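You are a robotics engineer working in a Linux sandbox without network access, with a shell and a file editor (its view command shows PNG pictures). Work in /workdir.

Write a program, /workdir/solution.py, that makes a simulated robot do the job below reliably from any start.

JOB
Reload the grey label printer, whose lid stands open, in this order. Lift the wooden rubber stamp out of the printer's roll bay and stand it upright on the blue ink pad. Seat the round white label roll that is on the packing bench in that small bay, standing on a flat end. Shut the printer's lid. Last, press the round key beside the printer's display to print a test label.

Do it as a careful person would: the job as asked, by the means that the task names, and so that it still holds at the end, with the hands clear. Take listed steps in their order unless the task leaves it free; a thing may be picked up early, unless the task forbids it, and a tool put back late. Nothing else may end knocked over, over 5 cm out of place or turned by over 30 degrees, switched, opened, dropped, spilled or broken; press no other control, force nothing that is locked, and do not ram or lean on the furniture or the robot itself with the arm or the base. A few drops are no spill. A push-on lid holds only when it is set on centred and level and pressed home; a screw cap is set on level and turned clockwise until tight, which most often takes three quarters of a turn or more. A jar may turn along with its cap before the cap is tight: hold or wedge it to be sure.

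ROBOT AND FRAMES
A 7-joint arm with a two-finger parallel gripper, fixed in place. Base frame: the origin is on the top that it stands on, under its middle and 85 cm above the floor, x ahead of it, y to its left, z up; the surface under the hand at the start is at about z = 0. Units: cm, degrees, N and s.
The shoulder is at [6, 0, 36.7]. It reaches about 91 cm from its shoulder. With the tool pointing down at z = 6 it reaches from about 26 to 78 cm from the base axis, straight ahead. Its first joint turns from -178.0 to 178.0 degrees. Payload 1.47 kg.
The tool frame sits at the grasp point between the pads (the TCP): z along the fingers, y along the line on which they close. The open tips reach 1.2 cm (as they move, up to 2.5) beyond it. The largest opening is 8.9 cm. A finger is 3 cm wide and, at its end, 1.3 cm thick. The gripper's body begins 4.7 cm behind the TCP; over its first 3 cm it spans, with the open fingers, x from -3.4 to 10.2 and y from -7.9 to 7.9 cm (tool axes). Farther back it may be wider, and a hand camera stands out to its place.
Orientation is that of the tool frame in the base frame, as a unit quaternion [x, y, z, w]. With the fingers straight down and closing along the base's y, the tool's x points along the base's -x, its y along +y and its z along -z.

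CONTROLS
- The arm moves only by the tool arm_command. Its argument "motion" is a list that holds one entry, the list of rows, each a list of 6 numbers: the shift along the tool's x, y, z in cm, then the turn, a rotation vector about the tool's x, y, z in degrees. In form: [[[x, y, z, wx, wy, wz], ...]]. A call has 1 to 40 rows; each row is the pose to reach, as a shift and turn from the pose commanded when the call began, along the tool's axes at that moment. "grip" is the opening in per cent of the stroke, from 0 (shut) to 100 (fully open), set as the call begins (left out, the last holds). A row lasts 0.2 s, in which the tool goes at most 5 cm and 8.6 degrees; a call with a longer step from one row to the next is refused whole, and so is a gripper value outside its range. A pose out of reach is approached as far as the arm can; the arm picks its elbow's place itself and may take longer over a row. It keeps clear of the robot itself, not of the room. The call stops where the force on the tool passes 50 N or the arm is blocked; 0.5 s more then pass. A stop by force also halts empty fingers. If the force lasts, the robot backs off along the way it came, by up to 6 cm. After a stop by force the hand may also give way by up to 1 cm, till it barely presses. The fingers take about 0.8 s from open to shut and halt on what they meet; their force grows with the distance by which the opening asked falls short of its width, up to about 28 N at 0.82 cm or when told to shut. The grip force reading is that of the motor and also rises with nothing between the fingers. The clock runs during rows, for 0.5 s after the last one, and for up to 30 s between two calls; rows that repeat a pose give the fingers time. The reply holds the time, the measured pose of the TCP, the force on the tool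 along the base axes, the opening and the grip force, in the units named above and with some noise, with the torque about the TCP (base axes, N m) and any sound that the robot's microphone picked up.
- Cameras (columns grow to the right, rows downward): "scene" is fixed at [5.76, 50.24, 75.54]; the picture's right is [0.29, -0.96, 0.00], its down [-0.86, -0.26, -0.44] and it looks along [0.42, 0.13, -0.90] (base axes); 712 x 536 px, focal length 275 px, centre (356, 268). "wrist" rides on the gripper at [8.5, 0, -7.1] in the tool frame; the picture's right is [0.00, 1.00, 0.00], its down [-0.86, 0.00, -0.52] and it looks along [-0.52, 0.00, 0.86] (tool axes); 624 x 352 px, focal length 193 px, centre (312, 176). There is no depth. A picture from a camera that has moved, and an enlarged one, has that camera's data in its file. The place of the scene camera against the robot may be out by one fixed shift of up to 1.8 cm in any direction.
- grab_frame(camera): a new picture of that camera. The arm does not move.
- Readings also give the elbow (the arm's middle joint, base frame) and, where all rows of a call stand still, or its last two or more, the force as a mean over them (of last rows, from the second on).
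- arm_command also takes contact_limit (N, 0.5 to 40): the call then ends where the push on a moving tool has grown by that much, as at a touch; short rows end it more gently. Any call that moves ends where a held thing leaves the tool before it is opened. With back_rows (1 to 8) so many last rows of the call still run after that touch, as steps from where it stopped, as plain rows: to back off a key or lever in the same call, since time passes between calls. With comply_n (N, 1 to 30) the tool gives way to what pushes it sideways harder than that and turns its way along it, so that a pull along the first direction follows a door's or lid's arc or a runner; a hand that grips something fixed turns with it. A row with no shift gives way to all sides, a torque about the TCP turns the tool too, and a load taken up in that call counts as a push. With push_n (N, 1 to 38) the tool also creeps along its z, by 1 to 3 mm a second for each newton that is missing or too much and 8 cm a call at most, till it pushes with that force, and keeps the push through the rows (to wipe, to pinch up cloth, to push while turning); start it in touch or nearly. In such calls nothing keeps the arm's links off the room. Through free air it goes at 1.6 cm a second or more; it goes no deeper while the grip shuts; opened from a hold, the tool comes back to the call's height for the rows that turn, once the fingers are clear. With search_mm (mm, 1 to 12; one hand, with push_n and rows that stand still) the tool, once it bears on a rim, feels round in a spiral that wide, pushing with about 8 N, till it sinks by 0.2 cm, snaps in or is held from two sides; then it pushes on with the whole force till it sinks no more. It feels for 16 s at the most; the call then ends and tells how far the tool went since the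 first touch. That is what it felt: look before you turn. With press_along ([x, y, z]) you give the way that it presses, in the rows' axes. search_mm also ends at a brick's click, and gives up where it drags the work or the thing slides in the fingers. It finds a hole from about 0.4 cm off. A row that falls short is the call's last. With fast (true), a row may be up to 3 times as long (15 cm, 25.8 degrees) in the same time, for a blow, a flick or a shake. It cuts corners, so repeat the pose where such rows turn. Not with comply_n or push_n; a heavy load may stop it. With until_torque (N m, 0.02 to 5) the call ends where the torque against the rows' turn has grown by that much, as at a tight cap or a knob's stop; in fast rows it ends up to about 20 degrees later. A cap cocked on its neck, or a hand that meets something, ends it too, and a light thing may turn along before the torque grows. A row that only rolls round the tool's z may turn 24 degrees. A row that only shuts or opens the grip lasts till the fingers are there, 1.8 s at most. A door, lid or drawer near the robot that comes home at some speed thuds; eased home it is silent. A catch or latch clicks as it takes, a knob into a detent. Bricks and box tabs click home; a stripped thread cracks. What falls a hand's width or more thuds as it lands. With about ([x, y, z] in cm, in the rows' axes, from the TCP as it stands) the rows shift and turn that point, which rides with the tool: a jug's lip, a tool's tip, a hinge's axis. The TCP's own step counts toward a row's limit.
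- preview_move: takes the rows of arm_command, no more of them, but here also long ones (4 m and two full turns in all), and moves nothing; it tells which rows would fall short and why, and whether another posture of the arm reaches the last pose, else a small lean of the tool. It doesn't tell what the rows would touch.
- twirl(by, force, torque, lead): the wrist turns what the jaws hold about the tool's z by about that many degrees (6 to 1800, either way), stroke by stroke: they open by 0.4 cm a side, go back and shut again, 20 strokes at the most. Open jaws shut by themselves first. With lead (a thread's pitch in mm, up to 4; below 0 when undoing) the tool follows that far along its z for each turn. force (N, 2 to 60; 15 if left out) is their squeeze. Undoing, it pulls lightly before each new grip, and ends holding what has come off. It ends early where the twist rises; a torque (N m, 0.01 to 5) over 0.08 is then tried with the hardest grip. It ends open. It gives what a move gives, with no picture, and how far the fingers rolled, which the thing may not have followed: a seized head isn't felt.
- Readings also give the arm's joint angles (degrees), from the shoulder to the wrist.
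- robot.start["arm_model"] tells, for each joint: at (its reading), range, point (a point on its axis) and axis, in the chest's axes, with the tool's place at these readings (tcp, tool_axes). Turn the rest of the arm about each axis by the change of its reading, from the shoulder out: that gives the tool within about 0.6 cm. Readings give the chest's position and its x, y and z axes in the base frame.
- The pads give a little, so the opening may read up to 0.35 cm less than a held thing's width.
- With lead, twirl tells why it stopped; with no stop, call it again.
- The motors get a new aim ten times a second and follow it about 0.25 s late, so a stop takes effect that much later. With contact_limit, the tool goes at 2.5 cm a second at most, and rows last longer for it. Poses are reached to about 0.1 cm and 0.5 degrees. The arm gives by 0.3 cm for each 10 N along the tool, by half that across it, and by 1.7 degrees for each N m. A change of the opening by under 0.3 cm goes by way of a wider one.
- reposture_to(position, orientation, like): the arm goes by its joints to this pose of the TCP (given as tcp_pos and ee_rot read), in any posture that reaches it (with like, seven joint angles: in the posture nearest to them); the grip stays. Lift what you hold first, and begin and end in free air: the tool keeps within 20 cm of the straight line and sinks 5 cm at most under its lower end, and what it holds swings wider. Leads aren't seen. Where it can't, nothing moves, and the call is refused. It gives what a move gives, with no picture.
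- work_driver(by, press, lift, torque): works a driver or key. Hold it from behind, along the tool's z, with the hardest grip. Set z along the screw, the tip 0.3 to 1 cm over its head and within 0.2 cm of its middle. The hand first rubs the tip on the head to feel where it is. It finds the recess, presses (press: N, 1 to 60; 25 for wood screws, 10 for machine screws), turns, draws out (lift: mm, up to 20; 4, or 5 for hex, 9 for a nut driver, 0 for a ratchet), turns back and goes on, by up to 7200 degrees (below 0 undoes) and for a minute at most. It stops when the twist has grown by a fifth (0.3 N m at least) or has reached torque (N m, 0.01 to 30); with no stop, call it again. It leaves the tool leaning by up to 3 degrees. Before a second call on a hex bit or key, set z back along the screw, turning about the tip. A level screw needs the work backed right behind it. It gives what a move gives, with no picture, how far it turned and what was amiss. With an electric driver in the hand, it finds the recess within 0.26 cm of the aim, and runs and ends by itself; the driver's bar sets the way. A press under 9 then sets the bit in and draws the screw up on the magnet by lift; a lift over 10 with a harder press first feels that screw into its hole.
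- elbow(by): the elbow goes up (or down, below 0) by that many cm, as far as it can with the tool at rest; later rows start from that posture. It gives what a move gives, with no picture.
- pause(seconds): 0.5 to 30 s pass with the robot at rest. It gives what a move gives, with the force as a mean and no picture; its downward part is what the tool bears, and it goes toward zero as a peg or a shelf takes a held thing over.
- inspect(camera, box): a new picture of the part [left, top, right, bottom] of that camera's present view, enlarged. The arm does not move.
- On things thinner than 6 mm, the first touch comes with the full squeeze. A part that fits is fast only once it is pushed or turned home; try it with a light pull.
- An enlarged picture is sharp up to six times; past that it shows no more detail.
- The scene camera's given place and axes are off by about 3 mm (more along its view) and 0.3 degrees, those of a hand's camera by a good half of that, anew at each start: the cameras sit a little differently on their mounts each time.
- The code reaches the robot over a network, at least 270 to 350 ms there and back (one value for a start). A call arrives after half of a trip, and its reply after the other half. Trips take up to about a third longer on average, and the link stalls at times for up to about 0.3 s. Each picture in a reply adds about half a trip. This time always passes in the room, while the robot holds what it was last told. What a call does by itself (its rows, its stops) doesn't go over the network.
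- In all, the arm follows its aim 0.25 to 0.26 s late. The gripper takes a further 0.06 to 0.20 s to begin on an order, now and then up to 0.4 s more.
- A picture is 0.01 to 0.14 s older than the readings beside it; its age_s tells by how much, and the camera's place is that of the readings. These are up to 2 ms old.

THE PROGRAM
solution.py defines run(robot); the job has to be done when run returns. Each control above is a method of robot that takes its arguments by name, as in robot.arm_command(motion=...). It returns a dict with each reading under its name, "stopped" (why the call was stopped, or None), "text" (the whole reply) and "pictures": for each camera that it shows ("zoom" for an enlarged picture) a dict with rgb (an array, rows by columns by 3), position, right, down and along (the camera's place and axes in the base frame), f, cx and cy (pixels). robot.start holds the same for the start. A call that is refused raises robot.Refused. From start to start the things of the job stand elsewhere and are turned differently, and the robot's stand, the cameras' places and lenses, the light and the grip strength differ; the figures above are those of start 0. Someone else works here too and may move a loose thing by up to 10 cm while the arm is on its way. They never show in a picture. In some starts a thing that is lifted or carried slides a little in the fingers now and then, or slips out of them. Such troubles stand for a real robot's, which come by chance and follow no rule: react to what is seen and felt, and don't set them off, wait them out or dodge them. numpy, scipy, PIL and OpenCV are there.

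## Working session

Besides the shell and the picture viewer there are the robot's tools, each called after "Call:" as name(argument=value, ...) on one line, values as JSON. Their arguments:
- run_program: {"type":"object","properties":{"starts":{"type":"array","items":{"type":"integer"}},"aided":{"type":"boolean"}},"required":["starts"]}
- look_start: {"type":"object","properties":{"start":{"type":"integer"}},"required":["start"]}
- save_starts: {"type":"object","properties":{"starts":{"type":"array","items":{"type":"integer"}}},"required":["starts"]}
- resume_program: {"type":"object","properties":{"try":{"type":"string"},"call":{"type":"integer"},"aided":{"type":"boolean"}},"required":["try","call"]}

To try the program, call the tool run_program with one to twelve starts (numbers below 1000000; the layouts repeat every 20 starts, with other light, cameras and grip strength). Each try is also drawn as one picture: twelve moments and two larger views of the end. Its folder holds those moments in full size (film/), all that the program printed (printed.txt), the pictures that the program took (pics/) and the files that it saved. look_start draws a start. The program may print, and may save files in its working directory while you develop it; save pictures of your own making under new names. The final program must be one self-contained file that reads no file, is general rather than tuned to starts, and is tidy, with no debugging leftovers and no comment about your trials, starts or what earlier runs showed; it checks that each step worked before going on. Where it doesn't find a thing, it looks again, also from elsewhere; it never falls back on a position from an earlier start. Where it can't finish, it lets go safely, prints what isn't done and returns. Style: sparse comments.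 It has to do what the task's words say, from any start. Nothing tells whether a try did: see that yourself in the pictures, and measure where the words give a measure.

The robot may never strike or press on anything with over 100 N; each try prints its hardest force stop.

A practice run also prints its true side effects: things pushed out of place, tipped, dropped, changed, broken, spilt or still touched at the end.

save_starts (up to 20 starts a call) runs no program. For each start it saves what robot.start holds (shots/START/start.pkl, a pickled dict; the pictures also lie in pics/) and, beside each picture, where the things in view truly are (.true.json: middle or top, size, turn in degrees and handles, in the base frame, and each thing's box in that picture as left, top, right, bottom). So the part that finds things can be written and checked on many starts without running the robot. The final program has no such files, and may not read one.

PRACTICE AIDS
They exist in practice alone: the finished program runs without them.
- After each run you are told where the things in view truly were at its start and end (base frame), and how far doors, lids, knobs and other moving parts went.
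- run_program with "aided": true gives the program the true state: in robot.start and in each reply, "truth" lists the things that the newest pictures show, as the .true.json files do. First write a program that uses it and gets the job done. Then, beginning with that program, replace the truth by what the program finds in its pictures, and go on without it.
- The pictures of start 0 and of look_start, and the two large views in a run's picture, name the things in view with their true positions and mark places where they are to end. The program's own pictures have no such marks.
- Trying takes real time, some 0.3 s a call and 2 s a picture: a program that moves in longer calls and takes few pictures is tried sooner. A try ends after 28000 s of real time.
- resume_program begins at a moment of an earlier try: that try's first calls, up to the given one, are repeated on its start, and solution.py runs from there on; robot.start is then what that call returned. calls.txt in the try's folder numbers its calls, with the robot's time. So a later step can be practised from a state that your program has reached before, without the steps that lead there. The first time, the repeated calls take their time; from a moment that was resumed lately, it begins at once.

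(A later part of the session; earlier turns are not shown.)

```bash
cd /workdir/dev; ls -la; cat mk.sh; cat p_head.py p_view.py
```

```text
total 120
drwxr-xr-x 2 agent agent  4096 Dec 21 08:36 .
drwxr-xr-x 7 agent agent  4096 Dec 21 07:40 ..
-rw-r--r-- 1 agent agent  3648 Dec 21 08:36 ds.py
-rw-r--r-- 1 agent agent   451 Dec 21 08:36 ed.py
-rw-r--r-- 1 agent agent  2639 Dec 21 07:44 mini.py
-rwxr-xr-x 1 agent agent   267 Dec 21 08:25 mk.sh
-rw-r--r-- 1 agent agent   523 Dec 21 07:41 mont.py
-rw-r--r-- 1 agent agent  5879 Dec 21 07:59 p_arm.py
-rw-r--r-- 1 agent agent  6615 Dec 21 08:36 p_head.py
-rw-r--r-- 1 agent agent 24389 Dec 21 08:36 p_job.py
-rw-r--r-- 1 agent agent  7723 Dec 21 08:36 p_plan.py
-rw-r--r-- 1 agent agent  3210 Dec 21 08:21 p_printer.py
-rw-r--r-- 1 agent agent 11063 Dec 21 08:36 p_things.py
-rw-r--r-- 1 agent agent  8837 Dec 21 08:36 p_view.py
-rw-r--r-- 1 agent agent  3718 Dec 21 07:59 t_base.py
-rw-r--r-- 1 agent agent  4611 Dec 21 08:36 t_log.py
-rw-r--r-- 1 agent agent  1515 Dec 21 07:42 util.py
#!/bin/bash
cd /workdir/dev; cat p_head.py p_view.py p_printer.py p_things.py p_arm.py p_plan.py p_job.py "$@" > ../solution.py; python -m pyflakes ../solution.py 2>/dev/null | head; python -c "compile(open('../solution.py').read(),'s','exec')"; wc -l ../solution.py
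"""Reload the label printer: stamp onto the ink pad, roll into the bay, lid shut, key pressed.

Lengths are in cm and angles in degrees. A pose is a 4 x 4 matrix in the base frame.
"""
import itertools
from functools import cached_property

import cv2
import numpy as np
from scipy import ndimage, optimize
from scipy.spatial.transform import Rotation

UP = np.array([0.0, 0.0, 1.0])
CAMERA = np.array([8.5, 0.0, -7.1])
STROKE = 8.9

# Printer frame: origin on the bench under the bay's middle, y towards the hinge.
DECK = 10.0
BAY_FLOOR = 1.2
HINGE = np.array([0.0, 6.6, 10.4])
LID_OPEN = 110.0
LID_BACK = 0.95
KEY = np.array([4.5, -11.3, 10.2])

# The stamp's and the roll's frames stand on the middle of the foot.
KNOB = 6.15
ROLL_RADIUS, ROLL_HEIGHT, CORE_RADIUS = 4.18, 6.4, 1.27
PAD_HEIGHT = 1.4


class Trouble(Exception):
    """A step went wrong and has to be looked at afresh."""


class GiveUp(Exception):
    """The job can't be finished."""


def wrap(angle, period=360.0):
    return (angle + period / 2) % period - period / 2


def unit(v):
    return v / np.linalg.norm(v, axis=-1, keepdims=True)


def spin(axis, angle):
    T = np.eye(4)
    T[:3, :3] = Rotation.from_euler(axis, angle, degrees=True).as_matrix()
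    return T


def shift(x, y=None, z=None):
    T = np.eye(4)
    T[:3, 3] = x if y is None else (x, y, z)
    return T


def flat(position, yaw):
    return shift(position) @ spin('z', yaw)


def tool(position, heading, tilt=0.0, lean=0.0):
    """Fingers down, camera towards heading; tilt raises the camera's side."""
    return flat(position, heading) @ spin('x', 180) @ spin('y', tilt) @ spin('x', lean)


def tool_angles(T):
    heading, pitch, roll = Rotation.from_matrix(T[:3, :3]).as_euler('ZYX', degrees=True)
    return heading, -pitch, wrap(roll - 180)


def yaw_of(T):
    return np.degrees(np.arctan2(T[..., 1, 0], T[..., 0, 0]))


def slant_of(T):
    """Angle between a pose's z and the vertical, either way up."""
    return np.degrees(np.arccos(np.clip(np.abs(T[..., 2, 2]), 0, 1)))


def turn_between(A, B):
    cosine = ((A[..., :3, :3] * B[..., :3, :3]).sum((-1, -2)) - 1) / 2
    return np.degrees(np.arccos(np.clip(cosine, -1, 1)))


def turn_between_axes(a, b):
    return np.degrees(np.arccos(np.clip((a * b).sum(-1), -1, 1)))


def distance(A, B):
    return np.linalg.norm(A[..., :3, 3] - B[..., :3, 3], axis=-1)


def apply(T, points):
    return np.asarray(points, float) @ np.swapaxes(T[..., :3, :3], -1, -2) + (
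        T[:3, 3] if T.ndim == 2 else T[..., None, :3, 3])


def inv(T):
    return np.linalg.inv(T)


def raised(T, dz):
    return shift(0, 0, dz) @ T


def backed(T, length):
    """Tool poses drawn back on the level, away from the camera's side."""
    out = np.array(T)
    out[..., :2, 3] -= length * unit(T[..., :2, 0])
    return out


def grid(*axes):
    return np.array(list(itertools.product(*axes)), float)


def ring(radius, z, count=24):
    a = np.linspace(0, 2 * np.pi, count, endpoint=False)
    return np.stack([radius * np.cos(a), radius * np.sin(a), np.full(count, z)], 1)


def finger_tip(width):
    """How far the pads reach beyond the TCP at this opening."""
    return np.sqrt(5.47 ** 2 - (width / 2 - 0.89) ** 2) - 2.96


def finger_parts(width):
    """Convex parts of the two fingers in the tool frame."""
    h, tip = width / 2, finger_tip(width)
    parts = [grid((-1.6, 0, 1.6), (h, h + 0.7), (tip - 4.0, tip - 2.0, tip)),
             grid((-0.9, 0.9), (h + 0.6, h + 1.35), (tip - 4.7, tip - 2.8, tip - 0.85)),
             np.vstack([grid((-1.4, 1.4), (h + 0.5, h + 1.7), (tip - 4.2,)),
                        grid((-0.8, 0.8), (h + 2.3, h + 3.2), (tip - 6.2,)),
                        grid((-1.4, 1.4), (1.4,), (-7.0,))]),
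             np.vstack([grid((-0.7, 0.7), (6.5, 7.5), (-4.5,)), grid((-0.7, 0.7), (6.5, 8.5), (-7.0,))])]
    return parts + [p * (1, -1, 1) for p in parts]


HOUSING = np.vstack([grid((-3.4, 3.4), np.linspace(-5, 5, 9), (-4.75,)),
                     grid(np.linspace(-2.3, 2.3, 5), (-5, 0, 5), (-4.75,)),
                     grid((-3.4, 0, 3.4), (-5, 0, 5), (-7.5, -11, -15)),
                     grid((-5.6,), (-1.7, 0, 1.7), (-8.2, -12)),
                     grid((9.4,), (-1.7, 0, 1.7), (-6.7,)), grid((5.0, 7.2), (-1.7, 1.7), (-7.8,)),
                     grid((10.7,), (-1.7, 0, 1.7), (-8.7,)), ring(5.0, -19.0, 8), ring(9.0, -23.0, 8)])


def hand_points(width):
    return np.vstack(finger_parts(width) + [HOUSING])


def lid_frame(angle):
    """Frame of the lid: x along the hinge, -y towards the tab, z out of its back."""
    return shift(HINGE) @ spin('x', -angle)


def box(frame, low, high):
    low, high = np.array(low, float), np.array(high, float)
    return inv(frame @ shift((low + high) / 2)), (high - low) / 2


def printer_boxes(printer, lid_angle):
    lid = printer @ lid_frame(lid_angle)
    return [box(printer, (-7.5, -14.1, 0), (7.5, -5.8, DECK + 0.05)),
            box(printer, (-7.5, -5.8, 0), (-6.6, 6.7, DECK)),
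            box(printer, (6.6, -5.8, 0), (7.5, 6.7, DECK)),
            box(printer, (-7.5, 5.85, 0), (7.5, 6.7, DECK)),
            box(printer, (-7.5, -6, -3), (7.5, 6.7, BAY_FLOOR)),
            box(printer, (-3.7, -19.4, 0), (3.7, -14, 5.0)),
            box(lid, (-7.5, -12.4, -0.25), (7.5, 0, LID_BACK)),
            box(lid, (-2.3, -14.0, 0.4), (2.3, -12.2, 1.2))]


def clearance(points, boxes, floor):
    """Least distance from each cloud of points to the boxes and the floor; below 0 inside."""
    points = np.asarray(points, np.float32)
    columns = points.reshape(-1, 3).T
    least = columns[2] - floor
    for to_box, half in boxes:
        to_box = to_box.astype(np.float32)
        d = np.abs(to_box[:3, :3] @ columns + to_box[:3, 3:]) - half.astype(np.float32)[:, None]
        least = np.minimum(least, np.sqrt((np.maximum(d, 0) ** 2).sum(0)) + np.minimum(d.max(0), 0))
    return least.reshape(points.shape[:-1]).min(-1)


def between(start, poses, step, turn):
    """The poses on straight lines through the given ones, at most step and turn apart."""
    out = []
    for goal in poses:
        move = goal[:3, 3] - start[:3, 3]
        twist = Rotation.from_matrix(start[:3, :3].T @ goal[:3, :3]).as_rotvec()
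        count = int(max(1, np.ceil(np.linalg.norm(move) / step),
                        np.ceil(np.degrees(np.linalg.norm(twist)) / turn)))
        for part in np.arange(1, count + 1) / count:
            T = shift(start[:3, 3] + part * move)
            T[:3, :3] = start[:3, :3] @ Rotation.from_rotvec(part * twist).as_matrix()
            out.append(T)
        start = goal
    return out



def blur(image, sigma):
    return cv2.GaussianBlur(image, (0, 0), sigma)


def ramp(x, low, high):
    return np.clip((x - low) / (high - low), 0, 1)


def blobs(mask, least):
    """Pixels (column, row) of each connected patch of a mask, largest first."""
    count, labels, stats, _ = cv2.connectedComponentsWithStats(mask.astype(np.uint8))
    order = 1 + np.argsort(-stats[1:count, cv2.CC_STAT_AREA])
    return [np.argwhere(labels == i)[:, ::-1].astype(float)
            for i in order[:60] if stats[i, cv2.CC_STAT_AREA] >= least]


class View:
    """A picture with its camera; 'free' is 1 where the hand doesn't hide the room."""

    def __init__(self, picture, hand=None, width=None, mount=(0, 0, 0)):
        self.rgb = np.asarray(picture['rgb'], np.float32)
        self.position = np.array(picture['position'], float)
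        self.axes = np.array([picture[name] for name in ('right', 'down', 'along')], float)
        self.f = float(picture['f'])
        self.centre = np.array([picture['cx'], picture['cy']]) - 0.5
        self.free = np.ones(self.rgb.shape[:2], np.float32)
        self.edge_maps = {}
        if hand is not None:
            self.position -= hand[:3, :3] @ mount
            palm = grid((-3.0, 3.0), (-5, 5), (-4.85, -6.5))
            for part in finger_parts(width) + [palm]:
                part = (part[:, None] + grid(*[(-0.2, 0.2)] * 3)).reshape(-1, 3)
                corners = np.clip(self.project(apply(hand, part)), -9000, 9000).astype(np.int32)
                cv2.fillConvexPoly(self.free, cv2.convexHull(corners), 0)

    def project(self, points):
        d = (np.asarray(points) - self.position) @ self.axes.T
        return self.centre + self.f * d[..., :2] / np.maximum(d[..., 2:], 0.3)

    def rays(self, pixels):
        d = (np.asarray(pixels) - self.centre) / self.f
        return unit(d @ self.axes[:2] + self.axes[2])

    def at_height(self, pixels, z):
        rays = self.rays(pixels)
        return self.position + rays * (z - self.position[2]) / np.minimum(rays[..., 2:], -0.02)

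    def pixels_per_cm(self, point):
        return self.f / max(np.dot(point - self.position, self.axes[2]), 1.0)

    def sample(self, image, pixels):
        shape = pixels.shape[:-1]
        flat_pixels = np.resize(pixels.astype(np.float32), (-(-pixels.size // 2048), 1024, 2))
        values = cv2.remap(image, flat_pixels, None, cv2.INTER_LINEAR)
        return values.reshape(-1, *image.shape[2:])[:pixels.size // 2].reshape(shape + image.shape[2:])

    def read(self, image, points):
        return self.sample(image, self.project(points))

    def sees(self, points):
        return float(self.read(self.free, points).mean())

    @cached_property
    def colour(self):
        """Logarithms of red, green and blue, less the picture's colour cast."""
        logs = np.log(blur(self.rgb, 0.6) + 8)
        tint = (logs - logs[..., 1:2])[::4, ::4]
        usable = ((self.free > 0) & (self.rgb.max(-1) < 245) & (self.rgb.min(-1) > 25))[::4, ::4]
        return logs - (np.clip(np.median(tint[usable], 0), -0.25, 0.25) if usable.sum() > 50 else 0)

    @cached_property
    def light(self):
        return self.colour.mean(-1)

    @cached_property
    def orange(self):
        r, g, b = np.moveaxis(self.colour, -1, 0)
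        redness = (r - g) / np.maximum(r - b, 0.1)
        wood = ramp(r - b, 0.2, 0.5) * ramp(redness, 0.1, 0.25) * ramp(redness, 0.9, 0.75)
        # Overexposed wood turns pale yellow.
        red, _, blue = np.moveaxis(blur(self.rgb, 0.6), -1, 0)
        pale = ramp(red, 235, 248) * ramp(np.minimum(r - b, np.log((red + 8) / (blue + 8))), 0.12, 0.2)
        return np.maximum(wood, pale * ramp(redness, 0.9, 0.75))

    @cached_property
    def blue(self):
        r, g, b = np.moveaxis(self.colour, -1, 0)
        return ramp(b - r, 0.25, 0.55) * ramp((b - g) / np.maximum(b - r, 0.1), 0.15, 0.35)

    def edges(self, sigma):
        """Strength of the edges, with their doubled direction, whatever the local contrast."""
        if sigma not in self.edge_maps:
            smooth = blur(self.rgb, sigma)
            gx, gy = (cv2.Sobel(smooth, cv2.CV_32F, *d) * (sigma / 8) for d in ((1, 0), (0, 1)))
            energy = (gx * gx + gy * gy).mean(-1)
            grain = 0.015 * (blur(smooth.mean(-1), 2.5 * sigma) + 20)
            scale = self.free / (energy + 2 * blur(energy, 2.5 * sigma) + grain ** 2)
            self.edge_maps[sigma] = np.dstack([(gx * gx - gy * gy).mean(-1) * scale,
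                                               2 * (gx * gy).mean(-1) * scale])
        return self.edge_maps[sigma]

    def edge_match(self, points, tangents, width):
        """For each point of a curve, how well an edge of the picture runs along it."""
        pixels = self.project(points)
        x, y = np.moveaxis(self.project(points + 0.05 * tangents) - pixels, -1, 0)
        wanted = width * self.pixels_per_cm(points.reshape(-1, 3)[0])
        sigma = float(np.clip(1.5 ** round(np.log(wanted) / np.log(1.5)), 1, 12))
        c, s = np.moveaxis(self.sample(self.edges(sigma), pixels), -1, 0)
        return (c * (y * y - x * x) - s * 2 * x * y) / (x * x + y * y + 1e-9)


def nudged(T, steps):
    """T shifted by steps[:, :3] and turned about its origin by the rotation vectors steps[:, 3:]."""
    out = np.tile(T, (len(steps), 1, 1))
    out[:, :3, :3] = Rotation.from_rotvec(steps[:, 3:], degrees=True).as_matrix() @ T[:3, :3]
    out[:, :3, 3] += steps[:, :3]
    return out


def refine(score, T, spread, rounds=8, count=120):
    """Climbs to the pose with the best score by random trials, from the given spread per axis."""
    random = np.random.default_rng(0)
    spread = np.array(spread, float)
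    mean, shape = np.zeros(6), np.eye(6)
    weights = np.log(count // 6 + 1) - np.log(np.arange(1, count // 6 + 1))
    weights /= weights.sum()
    for _ in range(rounds):
        steps = random.standard_normal((count, 6)) @ np.linalg.cholesky(shape).T
        steps[0] = 0
        best = steps[np.argsort(-score(nudged(T, (mean + steps) * spread)))[:len(weights)]]
        mean = mean + weights @ best
        shape = 0.25 * shape + 0.75 * (best.T * weights) @ best
    T = nudged(T, (mean * spread)[None])
    return T[0], float(score(T)[0])


def polyline(corners, step):
    """Points and tangents along the lines through the corners."""
    corners, parts = np.array(corners, float), []
    for a, b in zip(corners, corners[1:]):
        count = int(np.ceil(np.linalg.norm(b - a) / step))
        parts += [np.hstack([a + (b - a) * (i + 0.5) / count, unit(b - a)]) for i in range(count)]
    return np.array(parts)


def outline(corners, z, step, closed=True):
    return polyline([(x, y, z) for x, y in corners + corners[:closed]], step)


def circle(radius, centre, count):
    return np.hstack([ring(radius, 0, count) + centre, np.cross(UP, ring(1, 0, count))])


def curve_match(views, poses, curve, width):
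    points, tangents = apply(poses, curve[:, :3]), curve[:, 3:] @ np.swapaxes(poses[:, :3, :3], 1, 2)
    return np.mean([view.edge_match(points, tangents, width).mean(-1) for view in views], 0)


def contrast(views, poses, bright, dark, full):
    """From -1 to 1: how much brighter each of the first points is than its partner."""
    return np.mean([np.clip((view.read(view.light, apply(poses, bright))
                             - view.read(view.light, apply(poses, dark))) / full, -1, 1).mean(-1)
                    for view in views], 0)


def mount_error(picture, hand):
    """How far the hand's camera misplaces things, in the tool's axes, told from the open fingers' outline."""
    lines = [[(1.42, 4.44, 0.95), (-1.13, 4.44, 0.98), (-1.27, 4.44, -2.61)], [(1.61, 5.15, 0.97), (1.67, 5.15, -2.97)],
             [(1.39, 5.94, -3.81), (1.5, 6.62, -4.56)], [(3.02, 0.0, -4.93), (3.02, 2.33, -4.93)]]
    curve = np.vstack([polyline(line, step) for line, step in zip(lines, (0.45, 0.5, 0.2, 0.35))])
    curve = np.vstack([curve, curve * (1, -1, 1, 1, -1, 1)])
    view, error = View(picture), np.eye(4)
    for width, spread in ((0.2, 0.25), (0.05, 0.08)):
        error, quality = refine(lambda poses: curve_match([view], hand @ poses, curve, width), error,
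                                (spread, spread, spread, 0, 0, 0))
    return error[:3, 3] if quality > 0.28 and np.abs(error[:3, 3]).max() < 0.8 else None


def orange_spots(view, height):
    """Middle pixels of the orange spots within reach that have about the stamp's size."""
    found = []
    for spot in blobs(view.orange * view.free > 0.5, 6):
        middle = view.at_height(spot.mean(0), height + 3)
        scale = view.pixels_per_cm(middle)
        if (3 < len(spot) / scale ** 2 < 120 and np.ptp(spot, axis=0).max() / scale < 24
                and np.linalg.norm(middle) < 115):
            found.append(spot.mean(0))
    return found[:8]
```

```bash
cd /workdir/dev; cat p_printer.py p_things.py
```

```text
LID_TAB = [(-2.3, -12.2), (-2.3, -13.9), (2.3, -13.9), (2.3, -12.2)]
FRONT_EDGES = np.vstack([
    outline([(-6.0, -12.4), (1.5, -12.4), (1.5, -10.0), (-6.0, -10.0)], DECK, 0.5), circle(1.0, KEY, 10),
    outline([(-7.4, -6.5), (-7.4, -14.1), (7.4, -14.1), (7.4, -6.5)], DECK - 0.1, 1.5, False)])
OPEN_EDGES = np.vstack([
    FRONT_EDGES, outline([(-6.6, 5.5), (-6.6, -5.85), (6.6, -5.85), (6.6, 5.5)], DECK, 1.0, False),
    outline([(-7.4, 6.0), (-7.4, -5.5)], DECK, 1.5, False), outline([(7.4, 6.0), (7.4, -5.5)], DECK, 1.5, False)])
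SHUT_EDGES = np.vstack([FRONT_EDGES, outline(LID_TAB, 1.1, 0.7, False) + np.r_[HINGE, 0, 0, 0]])
ON_DISPLAY = grid(np.linspace(-5.2, 0.7, 5), (-11.9, -10.4), (DECK,))
BY_DISPLAY = grid(np.linspace(-5.2, 0.7, 5), (-13.2, -8.5), (DECK,))


def printer_score(views, width, edges=OPEN_EDGES):
    return lambda poses: (curve_match(views, poses, edges, width)
                          + 0.15 * contrast(views, poses, ON_DISPLAY, BY_DISPLAY, 0.4))


def fit_printer(views, guess, slack, edges=OPEN_EDGES):
    """The printer's pose near a guess that is about slack cm off, and how well it fits."""
    for width in (0.6, 0.3, 0.1):
        if slack > width:
            guess, quality = refine(printer_score(views, width, edges), guess, (slack,) * 3 + (0, 0, 4 * slack))
            slack = width
    return guess, quality


def printer_guesses(view):
    """Poses of a printer round each orange spot of a stamp's size, with their scores."""
    guesses = []
    turns = np.array([spin('z', yaw) for yaw in range(0, 360, 6)])
    for pixel in orange_spots(view, 0.0):
        places = [shift(view.at_height(pixel, z + 4.5) + (x, y, -4.5))
                  for z, x, y in grid(np.arange(-10.5, 8, 3.5), (-1.5, 0, 1.5), (-1.5, 0, 1.5))]
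        poses = (np.array(places)[:, None] @ turns).reshape(-1, 4, 4)
        scores = printer_score([view], 0.6)(poses)
        for _ in range(2):
            best = poses[scores.argmax()]
            guesses.append(fit_printer([view], best, 0.8))
            scores[turn_between(poses, best) < 30] = -1
    return guesses


def printer_near(view, printer, edges):
    """The best fit of the printer anywhere within 12 cm of where it was."""
    steps = grid(np.arange(-12, 12.1, 1.2), np.arange(-12, 12.1, 1.2), (0,), (0,), (0,), range(-36, 37, 6))
    poses = nudged(printer, steps)
    return fit_printer([view], poses[printer_score([view], 0.6, edges)(poses).argmax()], 0.8, edges)


def lid_looks_shut(view, printer):
    """Whether the lid's teal tab lies on the printer's top."""
    teal = view.colour[..., 1] - view.colour[..., 0]
    tab = view.read(teal, apply(printer @ lid_frame(0), grid(np.linspace(-1.6, 1.6, 5), (-12.8, -13.3), (1.1,))))
    return np.median(tab) - np.median(view.read(teal, apply(printer, BY_DISPLAY))) > 0.12


def tray_shows_label(view, printer):
    paper = view.read(view.light, apply(printer, grid(np.linspace(-2.4, 2.4, 7), (-16.6, -17.4, -18.2), (4.5,))))
    tray = view.read(view.light, apply(printer, grid(np.linspace(-2.4, 2.4, 7), (-14.8,), (4.5,))))
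    top = view.read(view.light, apply(printer, BY_DISPLAY))
    return np.percentile(paper, 70) - max(np.median(tray), np.median(top)) > 0.35


def box_gap(eye, rays, centre, half):
    """How far each ray from the eye passes a box; below 0 where it hits."""
    half, size = np.array(half, np.float32), np.abs(rays)
    reach = half[[1, 2, 0]] * size[..., [2, 0, 1]] + half[[2, 0, 1]] * size[..., [1, 2, 0]]
    return ((np.abs(np.cross(eye - np.float32(centre), rays)) - reach)
            / np.sqrt(np.maximum(1 - rays ** 2, 1e-4))).max(-1)


def silhouette_score(views, masks, gaps, middle, radius, boxes, nearer):
    """Scores poses of a shape by how well its outline covers a mask; 1 is perfect.

    gaps lists, for each way that it may look, how far the rays pass it. The boxes hide it
    where they are more than 'nearer' in front of its middle.
    """
    windows = []
    step = radius / 17
    spots = grid(range(-17, 18), range(-17, 18))
    spots = spots[np.hypot(*spots.T) <= 17] * step
    for view, (mask, known) in zip(views, masks):
        scale = view.pixels_per_cm(middle)
        sight = unit(middle - view.position)
        across = unit(np.cross(view.axes[1], sight))
        points = middle + spots @ [across, np.cross(sight, across)]
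        rays = unit(points - view.position)
        seen = view.read(blur(mask, 0.4 * step * scale), points)
        weight = view.read(blur(known, 0.4 * step * scale), points) ** 3
        if boxes:
            way = points[:, None] - rays[:, None] * np.arange(nearer, 25.0, 0.7)[:, None]
            weight *= (clearance(way, boxes, -np.inf) > 0.3) | (seen > 0.5)
        keep = weight > 0.05
        windows.append((view.position, rays[keep].astype(np.float32), seen[keep], weight[keep],
                        np.float32(np.hypot(0.4 * step, 0.9 / scale))))
    area = sum(seen ** 2 @ weight for _, _, seen, weight, _ in windows)

    def score(poses):
        if area * step ** 2 < 4.0 * len(views):
            return np.zeros(len(poses))
        wrong, turns = 0.0, poses[:, :3, :3].astype(np.float32)
        for eye, rays, seen, weight, soft in windows:
            eyes = (eye - poses[:, None, :3, 3]).astype(np.float32) @ turns
            cover = 0.5 - 0.5 * np.tanh(0.85 * np.array(gaps(eyes, rays @ turns)) / soft)
            wrong += ((cover - seen) ** 2 @ weight).min(0)
        return 1 - wrong / area
    return score


class Thing:
    """Something on the bench; its pose is None while it isn't known."""
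    pose = None
    slant = 10.0

    def middle(self, pose=None):
        return apply(self.pose if pose is None else pose, self.centre)

    def boxes(self, pose=None):
        return [box(self.pose if pose is None else pose, low, high) for low, high in self.blocks]

    def fit(self, views, guess, slack, boxes=(), height=True):
        """Shifts and turns a guess, its slant kept, to where the views show the thing."""
        for spread in (slack, 0.25):
            guess, quality = self.adjust(self.score(views, guess, spread, boxes), guess,
                                         (spread, spread, spread * height, 0, 0, 10 * spread))
        return guess, quality

    def adjust(self, score, guess, spread):
        to_middle = shift(self.centre)
        T, quality = refine(lambda poses: score(poses @ inv(to_middle)), guess @ to_middle, spread, 7, 72)
        return T @ inv(to_middle), quality


class Pad(Thing):
    name = 'ink pad'
    centre = (0, 0, 0)
    blocks = [((-5.5, -10.9, -PAD_HEIGHT), (5.5, 10.9, 0.2))]
    half = np.array([4.9, 3.0])
    good = 0.85

    def score(self, views, guess, slack, boxes):
        masks = [(view.blue, view.free * (1 - cv2.dilate(view.orange, np.ones((5, 5))))) for view in views]
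        return silhouette_score(views, masks, lambda eye, rays: [box_gap(eye, rays, (0, 0, 0), (*self.half, 0))],
                                guess[:3, 3], 7.0 + 2 * slack, boxes, -4.0)

    def guesses(self, view, bench, boxes):
        found = []
        for spot in blobs(view.blue * view.free > 0.5, 10):
            points = view.at_height(spot, bench + PAD_HEIGHT)
            spread = np.sqrt(12 * np.abs(np.linalg.eigvalsh(np.cov(points[:, :2].T))))
            if 1.5 < spread[0] < 9.0 and 4.0 < spread[1] < 14.0:
                poses = np.array([flat(points.mean(0), yaw) for yaw in range(0, 180, 10)])
                best = poses[self.score([view], poses[0], 1.0, boxes)(poses).argmax()]
                found.append(self.fit([view], best, 1.0, boxes, height=False))
        return found


class Stamp(Thing):
    name = 'stamp'
    centre = (0, 0, 3.3)
    blocks = [((-3.1, -1.6, 0), (3.1, 1.6, 1.9)), ((-1.55, -1.55, 1.9), (1.55, 1.55, 7.8))]
    hull = np.vstack([grid((-3.1, 0, 3.1), (-1.6, 1.6), (0, 1.9)), ring(1.55, KNOB, 8), (0, 0, 7.8)])
    handle = [(2.1, 0.92), (2.8, 0.8), (3.6, 0.75), (4.3, 0.88), (5.0, 1.18), (5.6, 1.42), (6.2, 1.55)]
    attitudes = ([spin('z', yaw) for yaw in range(0, 180, 20)],
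                 [flat((0, 0, 1.6), yaw) @ spin('x', 90) for yaw in range(0, 360, 20)],
                 [flat((0, 0, 3.3), yaw) @ spin('y', 100) for yaw in range(0, 360, 20)])
    good = 0.8
    opening = 5.5
    widths = (1.3, 3.6)
    slide = 0.0
    # Where the pads close, where that lies from the TCP, and what such a hold costs.
    holds = [((0, 0, KNOB), (x, 0, z), 0.5 * abs(x) + 0.25 * z) for x in (-0.8, 0, 0.8) for z in (0.3, 1.2)]

    def gaps(self, eye, rays):
        block = box_gap(eye, rays, (0, 0, 1.1), (3.08, 1.58, 0.78))
        moment = np.cross(eye, rays)
        handle = np.min([np.sqrt((moment[..., 0] + z * rays[..., 1]) ** 2 + (moment[..., 1] - z * rays[..., 0]) ** 2
                                 + moment[..., 2] ** 2) - radius for z, radius in self.handle], 0)
        # One long side bears a paper strip, which doesn't show as wood.
        side = eye[..., 1]
        length = (np.sign(side) * 1.58 - side) / np.where(np.abs(rays[..., 1]) < 1e-4, 1e-4, rays[..., 1])
        x, z = (eye[..., i] + length * rays[..., i] for i in (0, 2))
        paper = np.minimum(2.6 - np.abs(x), (1.7 - z) * np.abs(rays[..., 1]))
        papered = np.where((np.abs(side) > 1.6) & (length > 0) & (z > -2), np.maximum(block, paper), block)
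        return [np.minimum(block, handle), np.minimum(papered, handle)]

    def score(self, views, guess, slack, boxes):
        masks = []
        for view in views:
            wood = view.orange > 0.5
            holes = cv2.dilate((ndimage.binary_fill_holes(wood) & ~wood).astype(np.float32), np.ones((3, 3)))
            highlights = holes * (view.rgb[..., 0] > 240)
            known = np.maximum(view.free, cv2.erode(view.orange, np.ones((3, 3))))
            masks.append((np.maximum(view.orange, highlights), known * (1 - holes + highlights)))
        return silhouette_score(views, masks, self.gaps, self.middle(guess), 6.2 + 2 * slack, boxes, 3.0)

    def guesses(self, view, bench, boxes):
        found = []
        for pixel in orange_spots(view, bench):
            for attitudes in self.attitudes:
                tries = []
                for support in (0.5, 5.0, DECK):
                    middles = [self.middle(T) for T in attitudes]
                    place = view.at_height(pixel, bench + support + middles[0][2])
                    poses = np.array([shift(place - m) @ T for m, T in zip(middles, attitudes)])
                    scores = self.score([view], poses[0], 0.5, ())(poses)
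                    tries.append((scores.max(), poses[scores.argmax()]))
                rough, best = max(tries, key=lambda t: t[0])
                if rough > 0.2:
                    found.append(self.fit([view], best, 1.0, boxes))
        return found


class Roll(Thing):
    name = 'roll'
    centre = (0, 0, ROLL_HEIGHT / 2)
    blocks = [((-x, -y, 0), (x, y, ROLL_HEIGHT)) for x, y in ((4.15, 1.7), (3.2, 3.2), (1.7, 4.15))]
    hull = np.vstack([ring(ROLL_RADIUS, z, 16) for z in (0, ROLL_HEIGHT)])
    over = shift(0, 0, ROLL_HEIGHT) @ spin('x', 180)
    face = circle(ROLL_RADIUS, (0, 0, ROLL_HEIGHT), 28)
    core = circle(CORE_RADIUS, (0, 0, ROLL_HEIGHT), 14)
    flank = np.vstack([circle(ROLL_RADIUS, (0, 0, 0), 28)[np.r_[-4:5]],
                       np.hstack([grid((0.9,), (-4.08, 4.08), np.linspace(0.6, 5.8, 5)), np.tile(UP, (10, 1))])])
    good = 0.42
    slant = 25.0
    opening = STROKE
    widths = (7.3, 8.65)
    slide = 3.0
    holds = [((0, 0, z), (0, 0, 0), cost) for z, cost in ((5.5, 0), (4.6, 0.3), (1.8, 0.3), (0.9, 0))]

    def match(self, view, poses, width):
        eye = ((view.position - poses[:, None, :3, 3]) @ poses[:, :3, :3])[:, 0]
        facing = poses.copy()
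        facing[:, :3, :3] @= Rotation.from_rotvec(np.arctan2(eye[:, 1], eye[:, 0])[:, None] * UP).as_matrix()
        facing[eye[:, 2] < ROLL_HEIGHT / 2] @= self.over
        beyond = np.abs(eye[:, 2] - ROLL_HEIGHT / 2) - ROLL_HEIGHT / 2
        end_on = ramp(beyond / np.linalg.norm(eye, axis=1), 0.1, 0.3)
        side_on = ramp(np.hypot(eye[:, 0], eye[:, 1]), 6.0, 14.0)
        paper = view.read(view.light, apply(facing, ring(2.6, ROLL_HEIGHT, 12)))
        hole = view.read(view.light, apply(facing, ring(0.6, ROLL_HEIGHT, 5)))
        darker = np.clip((np.sort(paper, -1)[:, 1] - np.sort(hole, -1)[:, 3]) / 0.7, -1, 1)
        return (0.35 * curve_match([view], facing, self.face, width)
                + end_on * (0.3 * curve_match([view], facing, self.core, width) + 0.2 * darker)
                + side_on * 0.15 * curve_match([view], facing, self.flank, width))

    def score(self, views, guess, slack, boxes):
        return lambda poses: np.mean([self.match(view, poses, max(0.1, 0.3 * slack)) for view in views], 0)

    def cores(self, view, bench):
        """Pixels of the dark spots on a light ground that could be the roll's core."""
        found = []
        light = blur(view.light, 0.7)
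        for size in (9, 17, 33, 65):
            dent = cv2.morphologyEx(light, cv2.MORPH_BLACKHAT, np.ones((size, size), np.uint8))
            for spot in blobs(dent * view.free > 0.45, size ** 2 // 40 + 2):
                pixel, length = spot.mean(0), np.ptp(spot, axis=0).max() + 1
                scale = view.pixels_per_cm(view.at_height(pixel, bench + ROLL_HEIGHT))
                if 1.2 < length / scale < 6.5 and len(spot) > 0.25 * length ** 2 and all(
                        np.linalg.norm(pixel - other) > 2 for other in found):
                    found.append(pixel)
        return found

    def guesses(self, view, bench, boxes):
        found = []
        for pixel in self.cores(view, bench):
            middle = view.at_height(pixel, bench + ROLL_RADIUS)
            towards = np.degrees(np.arctan2(*(view.position - middle)[1::-1]))
            standing = [shift(view.at_height(pixel, bench + z + ROLL_HEIGHT)) for z in (0, 2, 5, DECK)]
            lying = [flat(middle, towards + turn) @ spin('y', 90) for turn in range(-70, 71, 10)]
            poses = np.array(standing + lying) @ shift(0, 0, -ROLL_HEIGHT)
            scores = self.match(view, poses, 0.3)
            found.append((scores.max(), poses[scores.argmax()]))
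        return [self.fit([view], pose, 0.7) for _, pose in sorted(found, key=lambda f: -f[0])[:3]]
```

```bash
cd /workdir/dev; cat p_arm.py p_plan.py
```

```text
class Arm:
    def __init__(self, robot):
        self.robot = robot
        self.reading = robot.start
        self.sounds = []
        model = robot.start['arm_model']
        joints = np.array(model['point'], float)
        hand_axis = np.array(model['tool_axes'], float)[2]
        hand = np.array(model['tcp'], float) - joints[5]
        self.shoulder = joints[1] + robot.start['chest position']
        self.span = np.linalg.norm(joints[3] - joints[1]) + np.linalg.norm(joints[5] - joints[3])
        self.hand_length = abs(hand @ hand_axis)
        self.hand_offset = np.linalg.norm(np.cross(hand, hand_axis))

    @property
    def pose(self):
        T = shift(self.reading['tcp_pos'])
        T[:3, :3] = Rotation.from_quat(self.reading['ee_rot']).as_matrix()
        return T

    @property
    def width(self):
        return self.reading['gripper_width']

    def bearing(self, point):
        d = np.asarray(point)[..., :2] - self.shoulder[:2]
        return np.degrees(np.arctan2(d[..., 1], d[..., 0]))

    def radius(self, point):
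        return np.linalg.norm(np.asarray(point)[..., :2] - self.shoulder[:2], axis=-1)

    def around(self, radius, bearing, z):
        a = np.radians(bearing)
        return np.array([self.shoulder[0] + radius * np.cos(a), self.shoulder[1] + radius * np.sin(a), z])

    def spare_reach(self, T):
        """How much farther the wrist could stretch at these poses; below 0 also when too folded."""
        axis = T[..., :3, 2]
        d = T[..., :3, 3] - self.hand_length * axis - self.shoulder
        along = (d * axis).sum(-1)
        across = np.linalg.norm(d - along[..., None] * axis, axis=-1)
        stretch = np.hypot(along, across - self.hand_offset)
        return np.minimum(self.span - stretch, self.radius(d + self.shoulder) - 24.0)

    def wrist_roll(self, T):
        return wrap(self.bearing(T[..., :3, 3] - 0.5 * self.hand_length * T[..., :3, 2]) - yaw_of(T))

    def rows(self, poses):
        steps = inv(self.pose) @ np.array(poses)
        turns = Rotation.from_matrix(steps[:, :3, :3]).as_rotvec(degrees=True)
        return [np.hstack([steps[:, :3, 3], turns]).round(4).tolist()]

    def command(self, motion, **options):
        self.reading = self.robot.arm_command(motion=motion, **options)
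        if self.reading.get('heard'):
            self.sounds.append(str(self.reading['heard']))
        return self.reading

    def can_follow(self, poses):
        picks = np.unique(np.linspace(0, len(poses) - 1, min(len(poses), 40)).round().astype(int))
        try:
            reply = self.robot.preview_move(motion=self.rows([poses[i] for i in picks]))
        except self.robot.Refused:
            return False
        return not str(reply.get('would fall short', '')).startswith('row')

    def follow(self, poses, step=4.0, turn=7.5, **options):
        """Runs through the poses; tells whether a touch ended the move."""
        todo = between(self.pose, poses, step, turn)
        while todo:
            part, todo = todo[:22], todo[22:]
            part = between(self.pose, part, 4.8, 8.3)[:40]
            reply = self.command(self.rows(part), **options)
            if reply['stopped']:
                if 'contact_limit' in options and 'as much as was asked' in reply['stopped']:
                    return True
                raise Trouble('the move was stopped: ' + reply['stopped'])
            if np.linalg.norm(self.pose[:3, 3] - part[-1][:3, 3]) > 1.5:
                raise Trouble('the arm fell short of a pose')
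        return False

    def settle(self, T, within=0.12):
        for _ in range(3):
            error = inv(self.pose) @ T
            if np.linalg.norm(error[:3, 3]) < within and np.abs(error[:3, :3] - np.eye(3)).max() < 0.01:
                break
            self.follow([T, T], step=1.5)

    def feel(self, poses, force, step=0.6):
        return self.follow(poses, step=step, turn=3.0, contact_limit=force)

    def grip(self, width):
        self.command([[[0.0] * 6]], grip=float(np.clip(100 * width / STROKE, 0, 100)))

    def sweep(self, start, goal, roll=None):
        """Poses along an arc round the base that never winds the wrist through its end stop."""
        ends = []
        for T in (start, goal):
            heading, tilt, lean = tool_angles(T)
            bearing = self.bearing(T[:3, 3])
            ends.append([self.radius(T[:3, 3]), bearing, T[2, 3], wrap(bearing - heading), tilt, lean])
        a, b = np.array(ends)
        if roll is not None:
            a[3] = roll + wrap(a[3] - roll)
        d = b - a
        length = np.linalg.norm([d[0], np.radians(d[1]) * max(a[0], b[0]), d[2]])
        count = int(max(length / 3.0, abs(d[1] - d[3]) / 7.0, np.abs(d[4:]).max() / 5.0)) + 1
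        steps = (a + d * part for part in np.arange(1, count + 1) / count)
        return [tool(self.around(r, bearing, z), bearing - twist, tilt, lean)
                for r, bearing, z, twist, tilt, lean in steps]

    def within_reach(self, T, spare=1.0):
        """The pose, drawn towards the base where the arm would be stretched."""
        for _ in range(40):
            if self.spare_reach(T) >= spare or self.radius(T[:3, 3]) < 45:
                break
            T = shift(self.around(-0.5, self.bearing(T[:3, 3]), 0) - self.around(0, 0, 0)) @ T
        return T

    def route(self, start, goal, height, roll=None):
        """Up to the height, across and down to the goal."""
        first = self.within_reach(raised(start, max(0.0, height - start[2, 3])))
        last = self.within_reach(raised(goal, max(0.0, height - goal[2, 3])))
        across = [self.within_reach(T) for T in self.sweep(first, last, roll)]
        return between(start, [first], 3.0, 7.0) + across + between(last, [goal], 3.0, 7.0)

    def route_to(self, goal, height):
        return self.route(self.pose, goal, height, self.reading['joint angles'][6])



HOLD_TILTS = (0, 8, -8, 15, -15, 22, -22, 30, -30, 38, -38, 45, -45, 53, 62, 72)


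class Planner:
    """Chooses poses of the tool among the boxes of what stands about."""

    def __init__(self, arm, boxes, floor, blocked):
        self.arm, self.boxes, self.floor, self.blocked = arm, boxes, floor, blocked

    def strain(self, poses, least=0.3):
        """What it costs the arm to be at these poses; infinite where it can't be."""
        spare, roll = self.arm.spare_reach(poses), np.abs(self.arm.wrist_roll(poses))
        tilt = turn_between_axes(poses[..., :3, 2], -UP)
        cost = (tilt / 30) ** 2 + 1.5 * ramp(spare, 3.0, 0.3) ** 2 + 0.7 * (roll / 180) ** 2
        ahead = np.abs(self.arm.bearing(poses[..., :3, 3])) < 135
        for T in self.blocked:
            cost = cost + 8.0 * ((distance(poses, T) < 3) & (turn_between(poses, T) < 25))
        return np.where((spare > least) & (roll < 165) & (tilt < 80) & ahead, cost, np.inf)

    def room(self, poses, points):
        return clearance(apply(poses, points), self.boxes, self.floor)

    def crowding(self, poses, width):
        gap = self.room(poses, hand_points(width))
        return np.where(gap > 0.3, 2.0 * ramp(gap, 2.0, 0.3) ** 2, np.inf)

    def grasps(self, thing, pose):
        """The holds with a level closing line that the arm can take, with their costs."""
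        if slant_of(pose) < 20:
            headings = yaw_of(pose) + np.arange(0, 360, 10)
        else:
            headings = np.degrees(np.arctan2(pose[1, 2], pose[0, 2])) + np.array([0, 180])
        turns = np.array([tool((0, 0, 0), heading, tilt) for heading in headings for tilt in HOLD_TILTS])
        poses = np.concatenate([shift(apply(pose, point)) @ turns @ inv(shift(offset))
                                for point, offset, _ in thing.holds])
        costs = np.repeat([hold[2] for hold in thing.holds], len(turns)) + self.strain(poses)
        inside = apply(inv(poses) @ pose, thing.hull)
        costs[((inside[..., 2] < -4.1) & (np.abs(inside[..., 0]) < 4.5)).any(-1)] = np.inf
        poses, costs = poses[np.isfinite(costs)], costs[np.isfinite(costs)]
        costs += self.crowding(poses, thing.opening)
        if thing.slide and slant_of(pose) < 20:
            costs = np.maximum(costs, self.crowding(backed(poses, thing.slide), thing.opening))
        return poses[np.isfinite(costs)], costs[np.isfinite(costs)]

    def placement(self, thing, holds, hold_costs, goals, goal_costs):
        """The cheapest way to stand a thing at one of the goals: cost, index of the hold, tool pose.

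        A hold is the thing's pose in the tool frame.
        """
        best = (np.inf, None, None)
        if len(holds) and len(goals):
            poses = (goals[None] @ inv(holds)[:, None]).reshape(-1, 4, 4)
            costs = np.add.outer(hold_costs, goal_costs).ravel() + self.strain(poses)
            order = np.argsort(costs)[:8000]
            for part in np.array_split(order, 1 + len(order) // 200):
                if costs[part[0]] >= best[0]:
                    break
                total = costs[part] + self.crowding(poses[part], thing.opening)
                if total.min() < best[0]:
                    best = (total.min(), part[total.argmin()] // len(goals), poses[part[total.argmin()]])
        return best

    def transfer(self, thing, pose, goals, goal_costs):
        """The cheapest grasp from which a goal can be reached: cost, grasp, tool pose at the goal."""
        grasps, costs = self.grasps(thing, pose)
        cost, index, place = self.placement(thing, inv(grasps) @ pose, costs, goals, goal_costs)
        return cost, None if index is None else grasps[index], place

    def viewpoints(self, point, reach, slant, carried, apart):
        """Poses from which the hand's camera sees a point at about that slant, away from earlier views."""
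        heading, tilt, aside, extra = grid(range(0, 360, 15), (0, 12, 24, 36, 48), (4, 14, 24), (0, 5, 11, 19)).T
        poses = np.tile(np.eye(4), (len(tilt), 1, 1))
        poses[:, :3, :3] = Rotation.from_euler('ZXY', np.c_[heading, np.full_like(tilt, 180), tilt],
                                               degrees=True).as_matrix()
        sights = poses[:, :3, 2] * np.cos(np.radians(aside))[:, None] - poses[:, :3, 0] * np.sin(np.radians(aside))[:, None]
        eyes = point - (reach + extra)[:, None] * sights
        poses[:, :3, 3] = eyes - poses[:, :3, :3] @ CAMERA
        costs = (((turn_between_axes(sights, -UP) - slant) / 11) ** 2 + ((aside - 14) / 16) ** 2 + extra / 5
                 + 0.4 * self.strain(poses, 1.5) + distance(poses, self.arm.pose) / 30
                 + np.abs(self.arm.wrist_roll(poses) - self.arm.reading['joint angles'][6]) / 100)
        points = apply(poses, np.vstack([hand_points(self.arm.width), carried]))
        costs[clearance(points, self.boxes, self.floor + (7.0 if len(carried) else 14.0)) < 3.0] = np.inf
        lines = point + (eyes - point)[:, None] * np.linspace(0.2, 0.9, 25)[:, None]
        costs += 6.0 * ramp(clearance(lines, self.boxes, -np.inf), 2.0, 0.0)
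        for view in apart:
            costs += 10.0 * ramp(np.linalg.norm(eyes - view.position, axis=1), 0.45 * reach, 0.0) ** 0.5
        while np.isfinite(costs.min()):
            best = poses[costs.argmin()]
            yield best
            costs[(distance(poses, best) < 8) & (turn_between(poses, best) < 25)] = np.inf

    def route(self, start, goal, points, lowest, roll=None):
        """The lowest way from start to goal that keeps the points clear of the boxes."""
        for height in self.floor + np.arange(lowest, 50, 3):
            path = self.arm.route(start, goal, height, roll)
            gaps = self.room(np.array([start] + path), points)
            if gaps.min() > min(1.5, gaps[0] - 0.3, gaps[-1] - 0.3):
                break
        return path

    def lid_stroke(self, printer):
        """Poses that bring the shut fingers down behind the open lid and push it over."""
        best, hand = (np.inf, None), hand_points(0)
        swing = [box for angle in (110, 100, 90, 80) for box in printer_boxes(printer, angle)[-2:]]
        for heading, tilt, x in grid(range(0, 360, 15), (0, 12, 24, 36), (0, -3.5, 3.5)):
            turn = tool((0, 0, 0), yaw_of(printer) + heading, tilt) @ shift(0, 0, -finger_tip(0))
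            starts = np.array([shift(apply(printer, (x, y, 20.3))) @ turn for y in np.arange(13.0, 20, 0.5)])
            free = np.minimum(self.room(starts, hand), self.room(raised(starts, 2.0), hand)) > 1.0
            if not free.any():
                continue
            first = starts[free.argmax()]
            stroke = [raised(first, 7), first] + [shift(apply(printer, (x, y, z))) @ turn
                                                  for y, z in ((6.0, 20.6), (2.0, 19.8), (-1.0, 18.0))]
            cost = (self.strain(np.array(stroke)).max() + 0.1 * abs(x)
                    + 0.5 * abs(np.sin(np.radians(2 * heading))))
            if cost < best[0] and clearance(apply(np.array(between(first, stroke[2:], 2, 9)), HOUSING),
                                            swing, self.floor).min() > 0.7:
                best = (cost, stroke)
        return best[1]

    def poke(self, point):
        """The pose in which the shut fingers' tips come down on a point."""
        poses = np.array([tool(point, heading, tilt) @ shift(0, 0, -finger_tip(0))
                          for heading in range(0, 360, 15) for tilt in (0, 10, 20)])
        costs = (4 * self.strain(poses) + self.crowding(raised(poses, 2.0), 0)
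                 + np.abs(self.arm.wrist_roll(poses) - self.arm.reading['joint angles'][6]) / 100)
        return poses[costs.argmin()] if np.isfinite(costs.min()) else None
```

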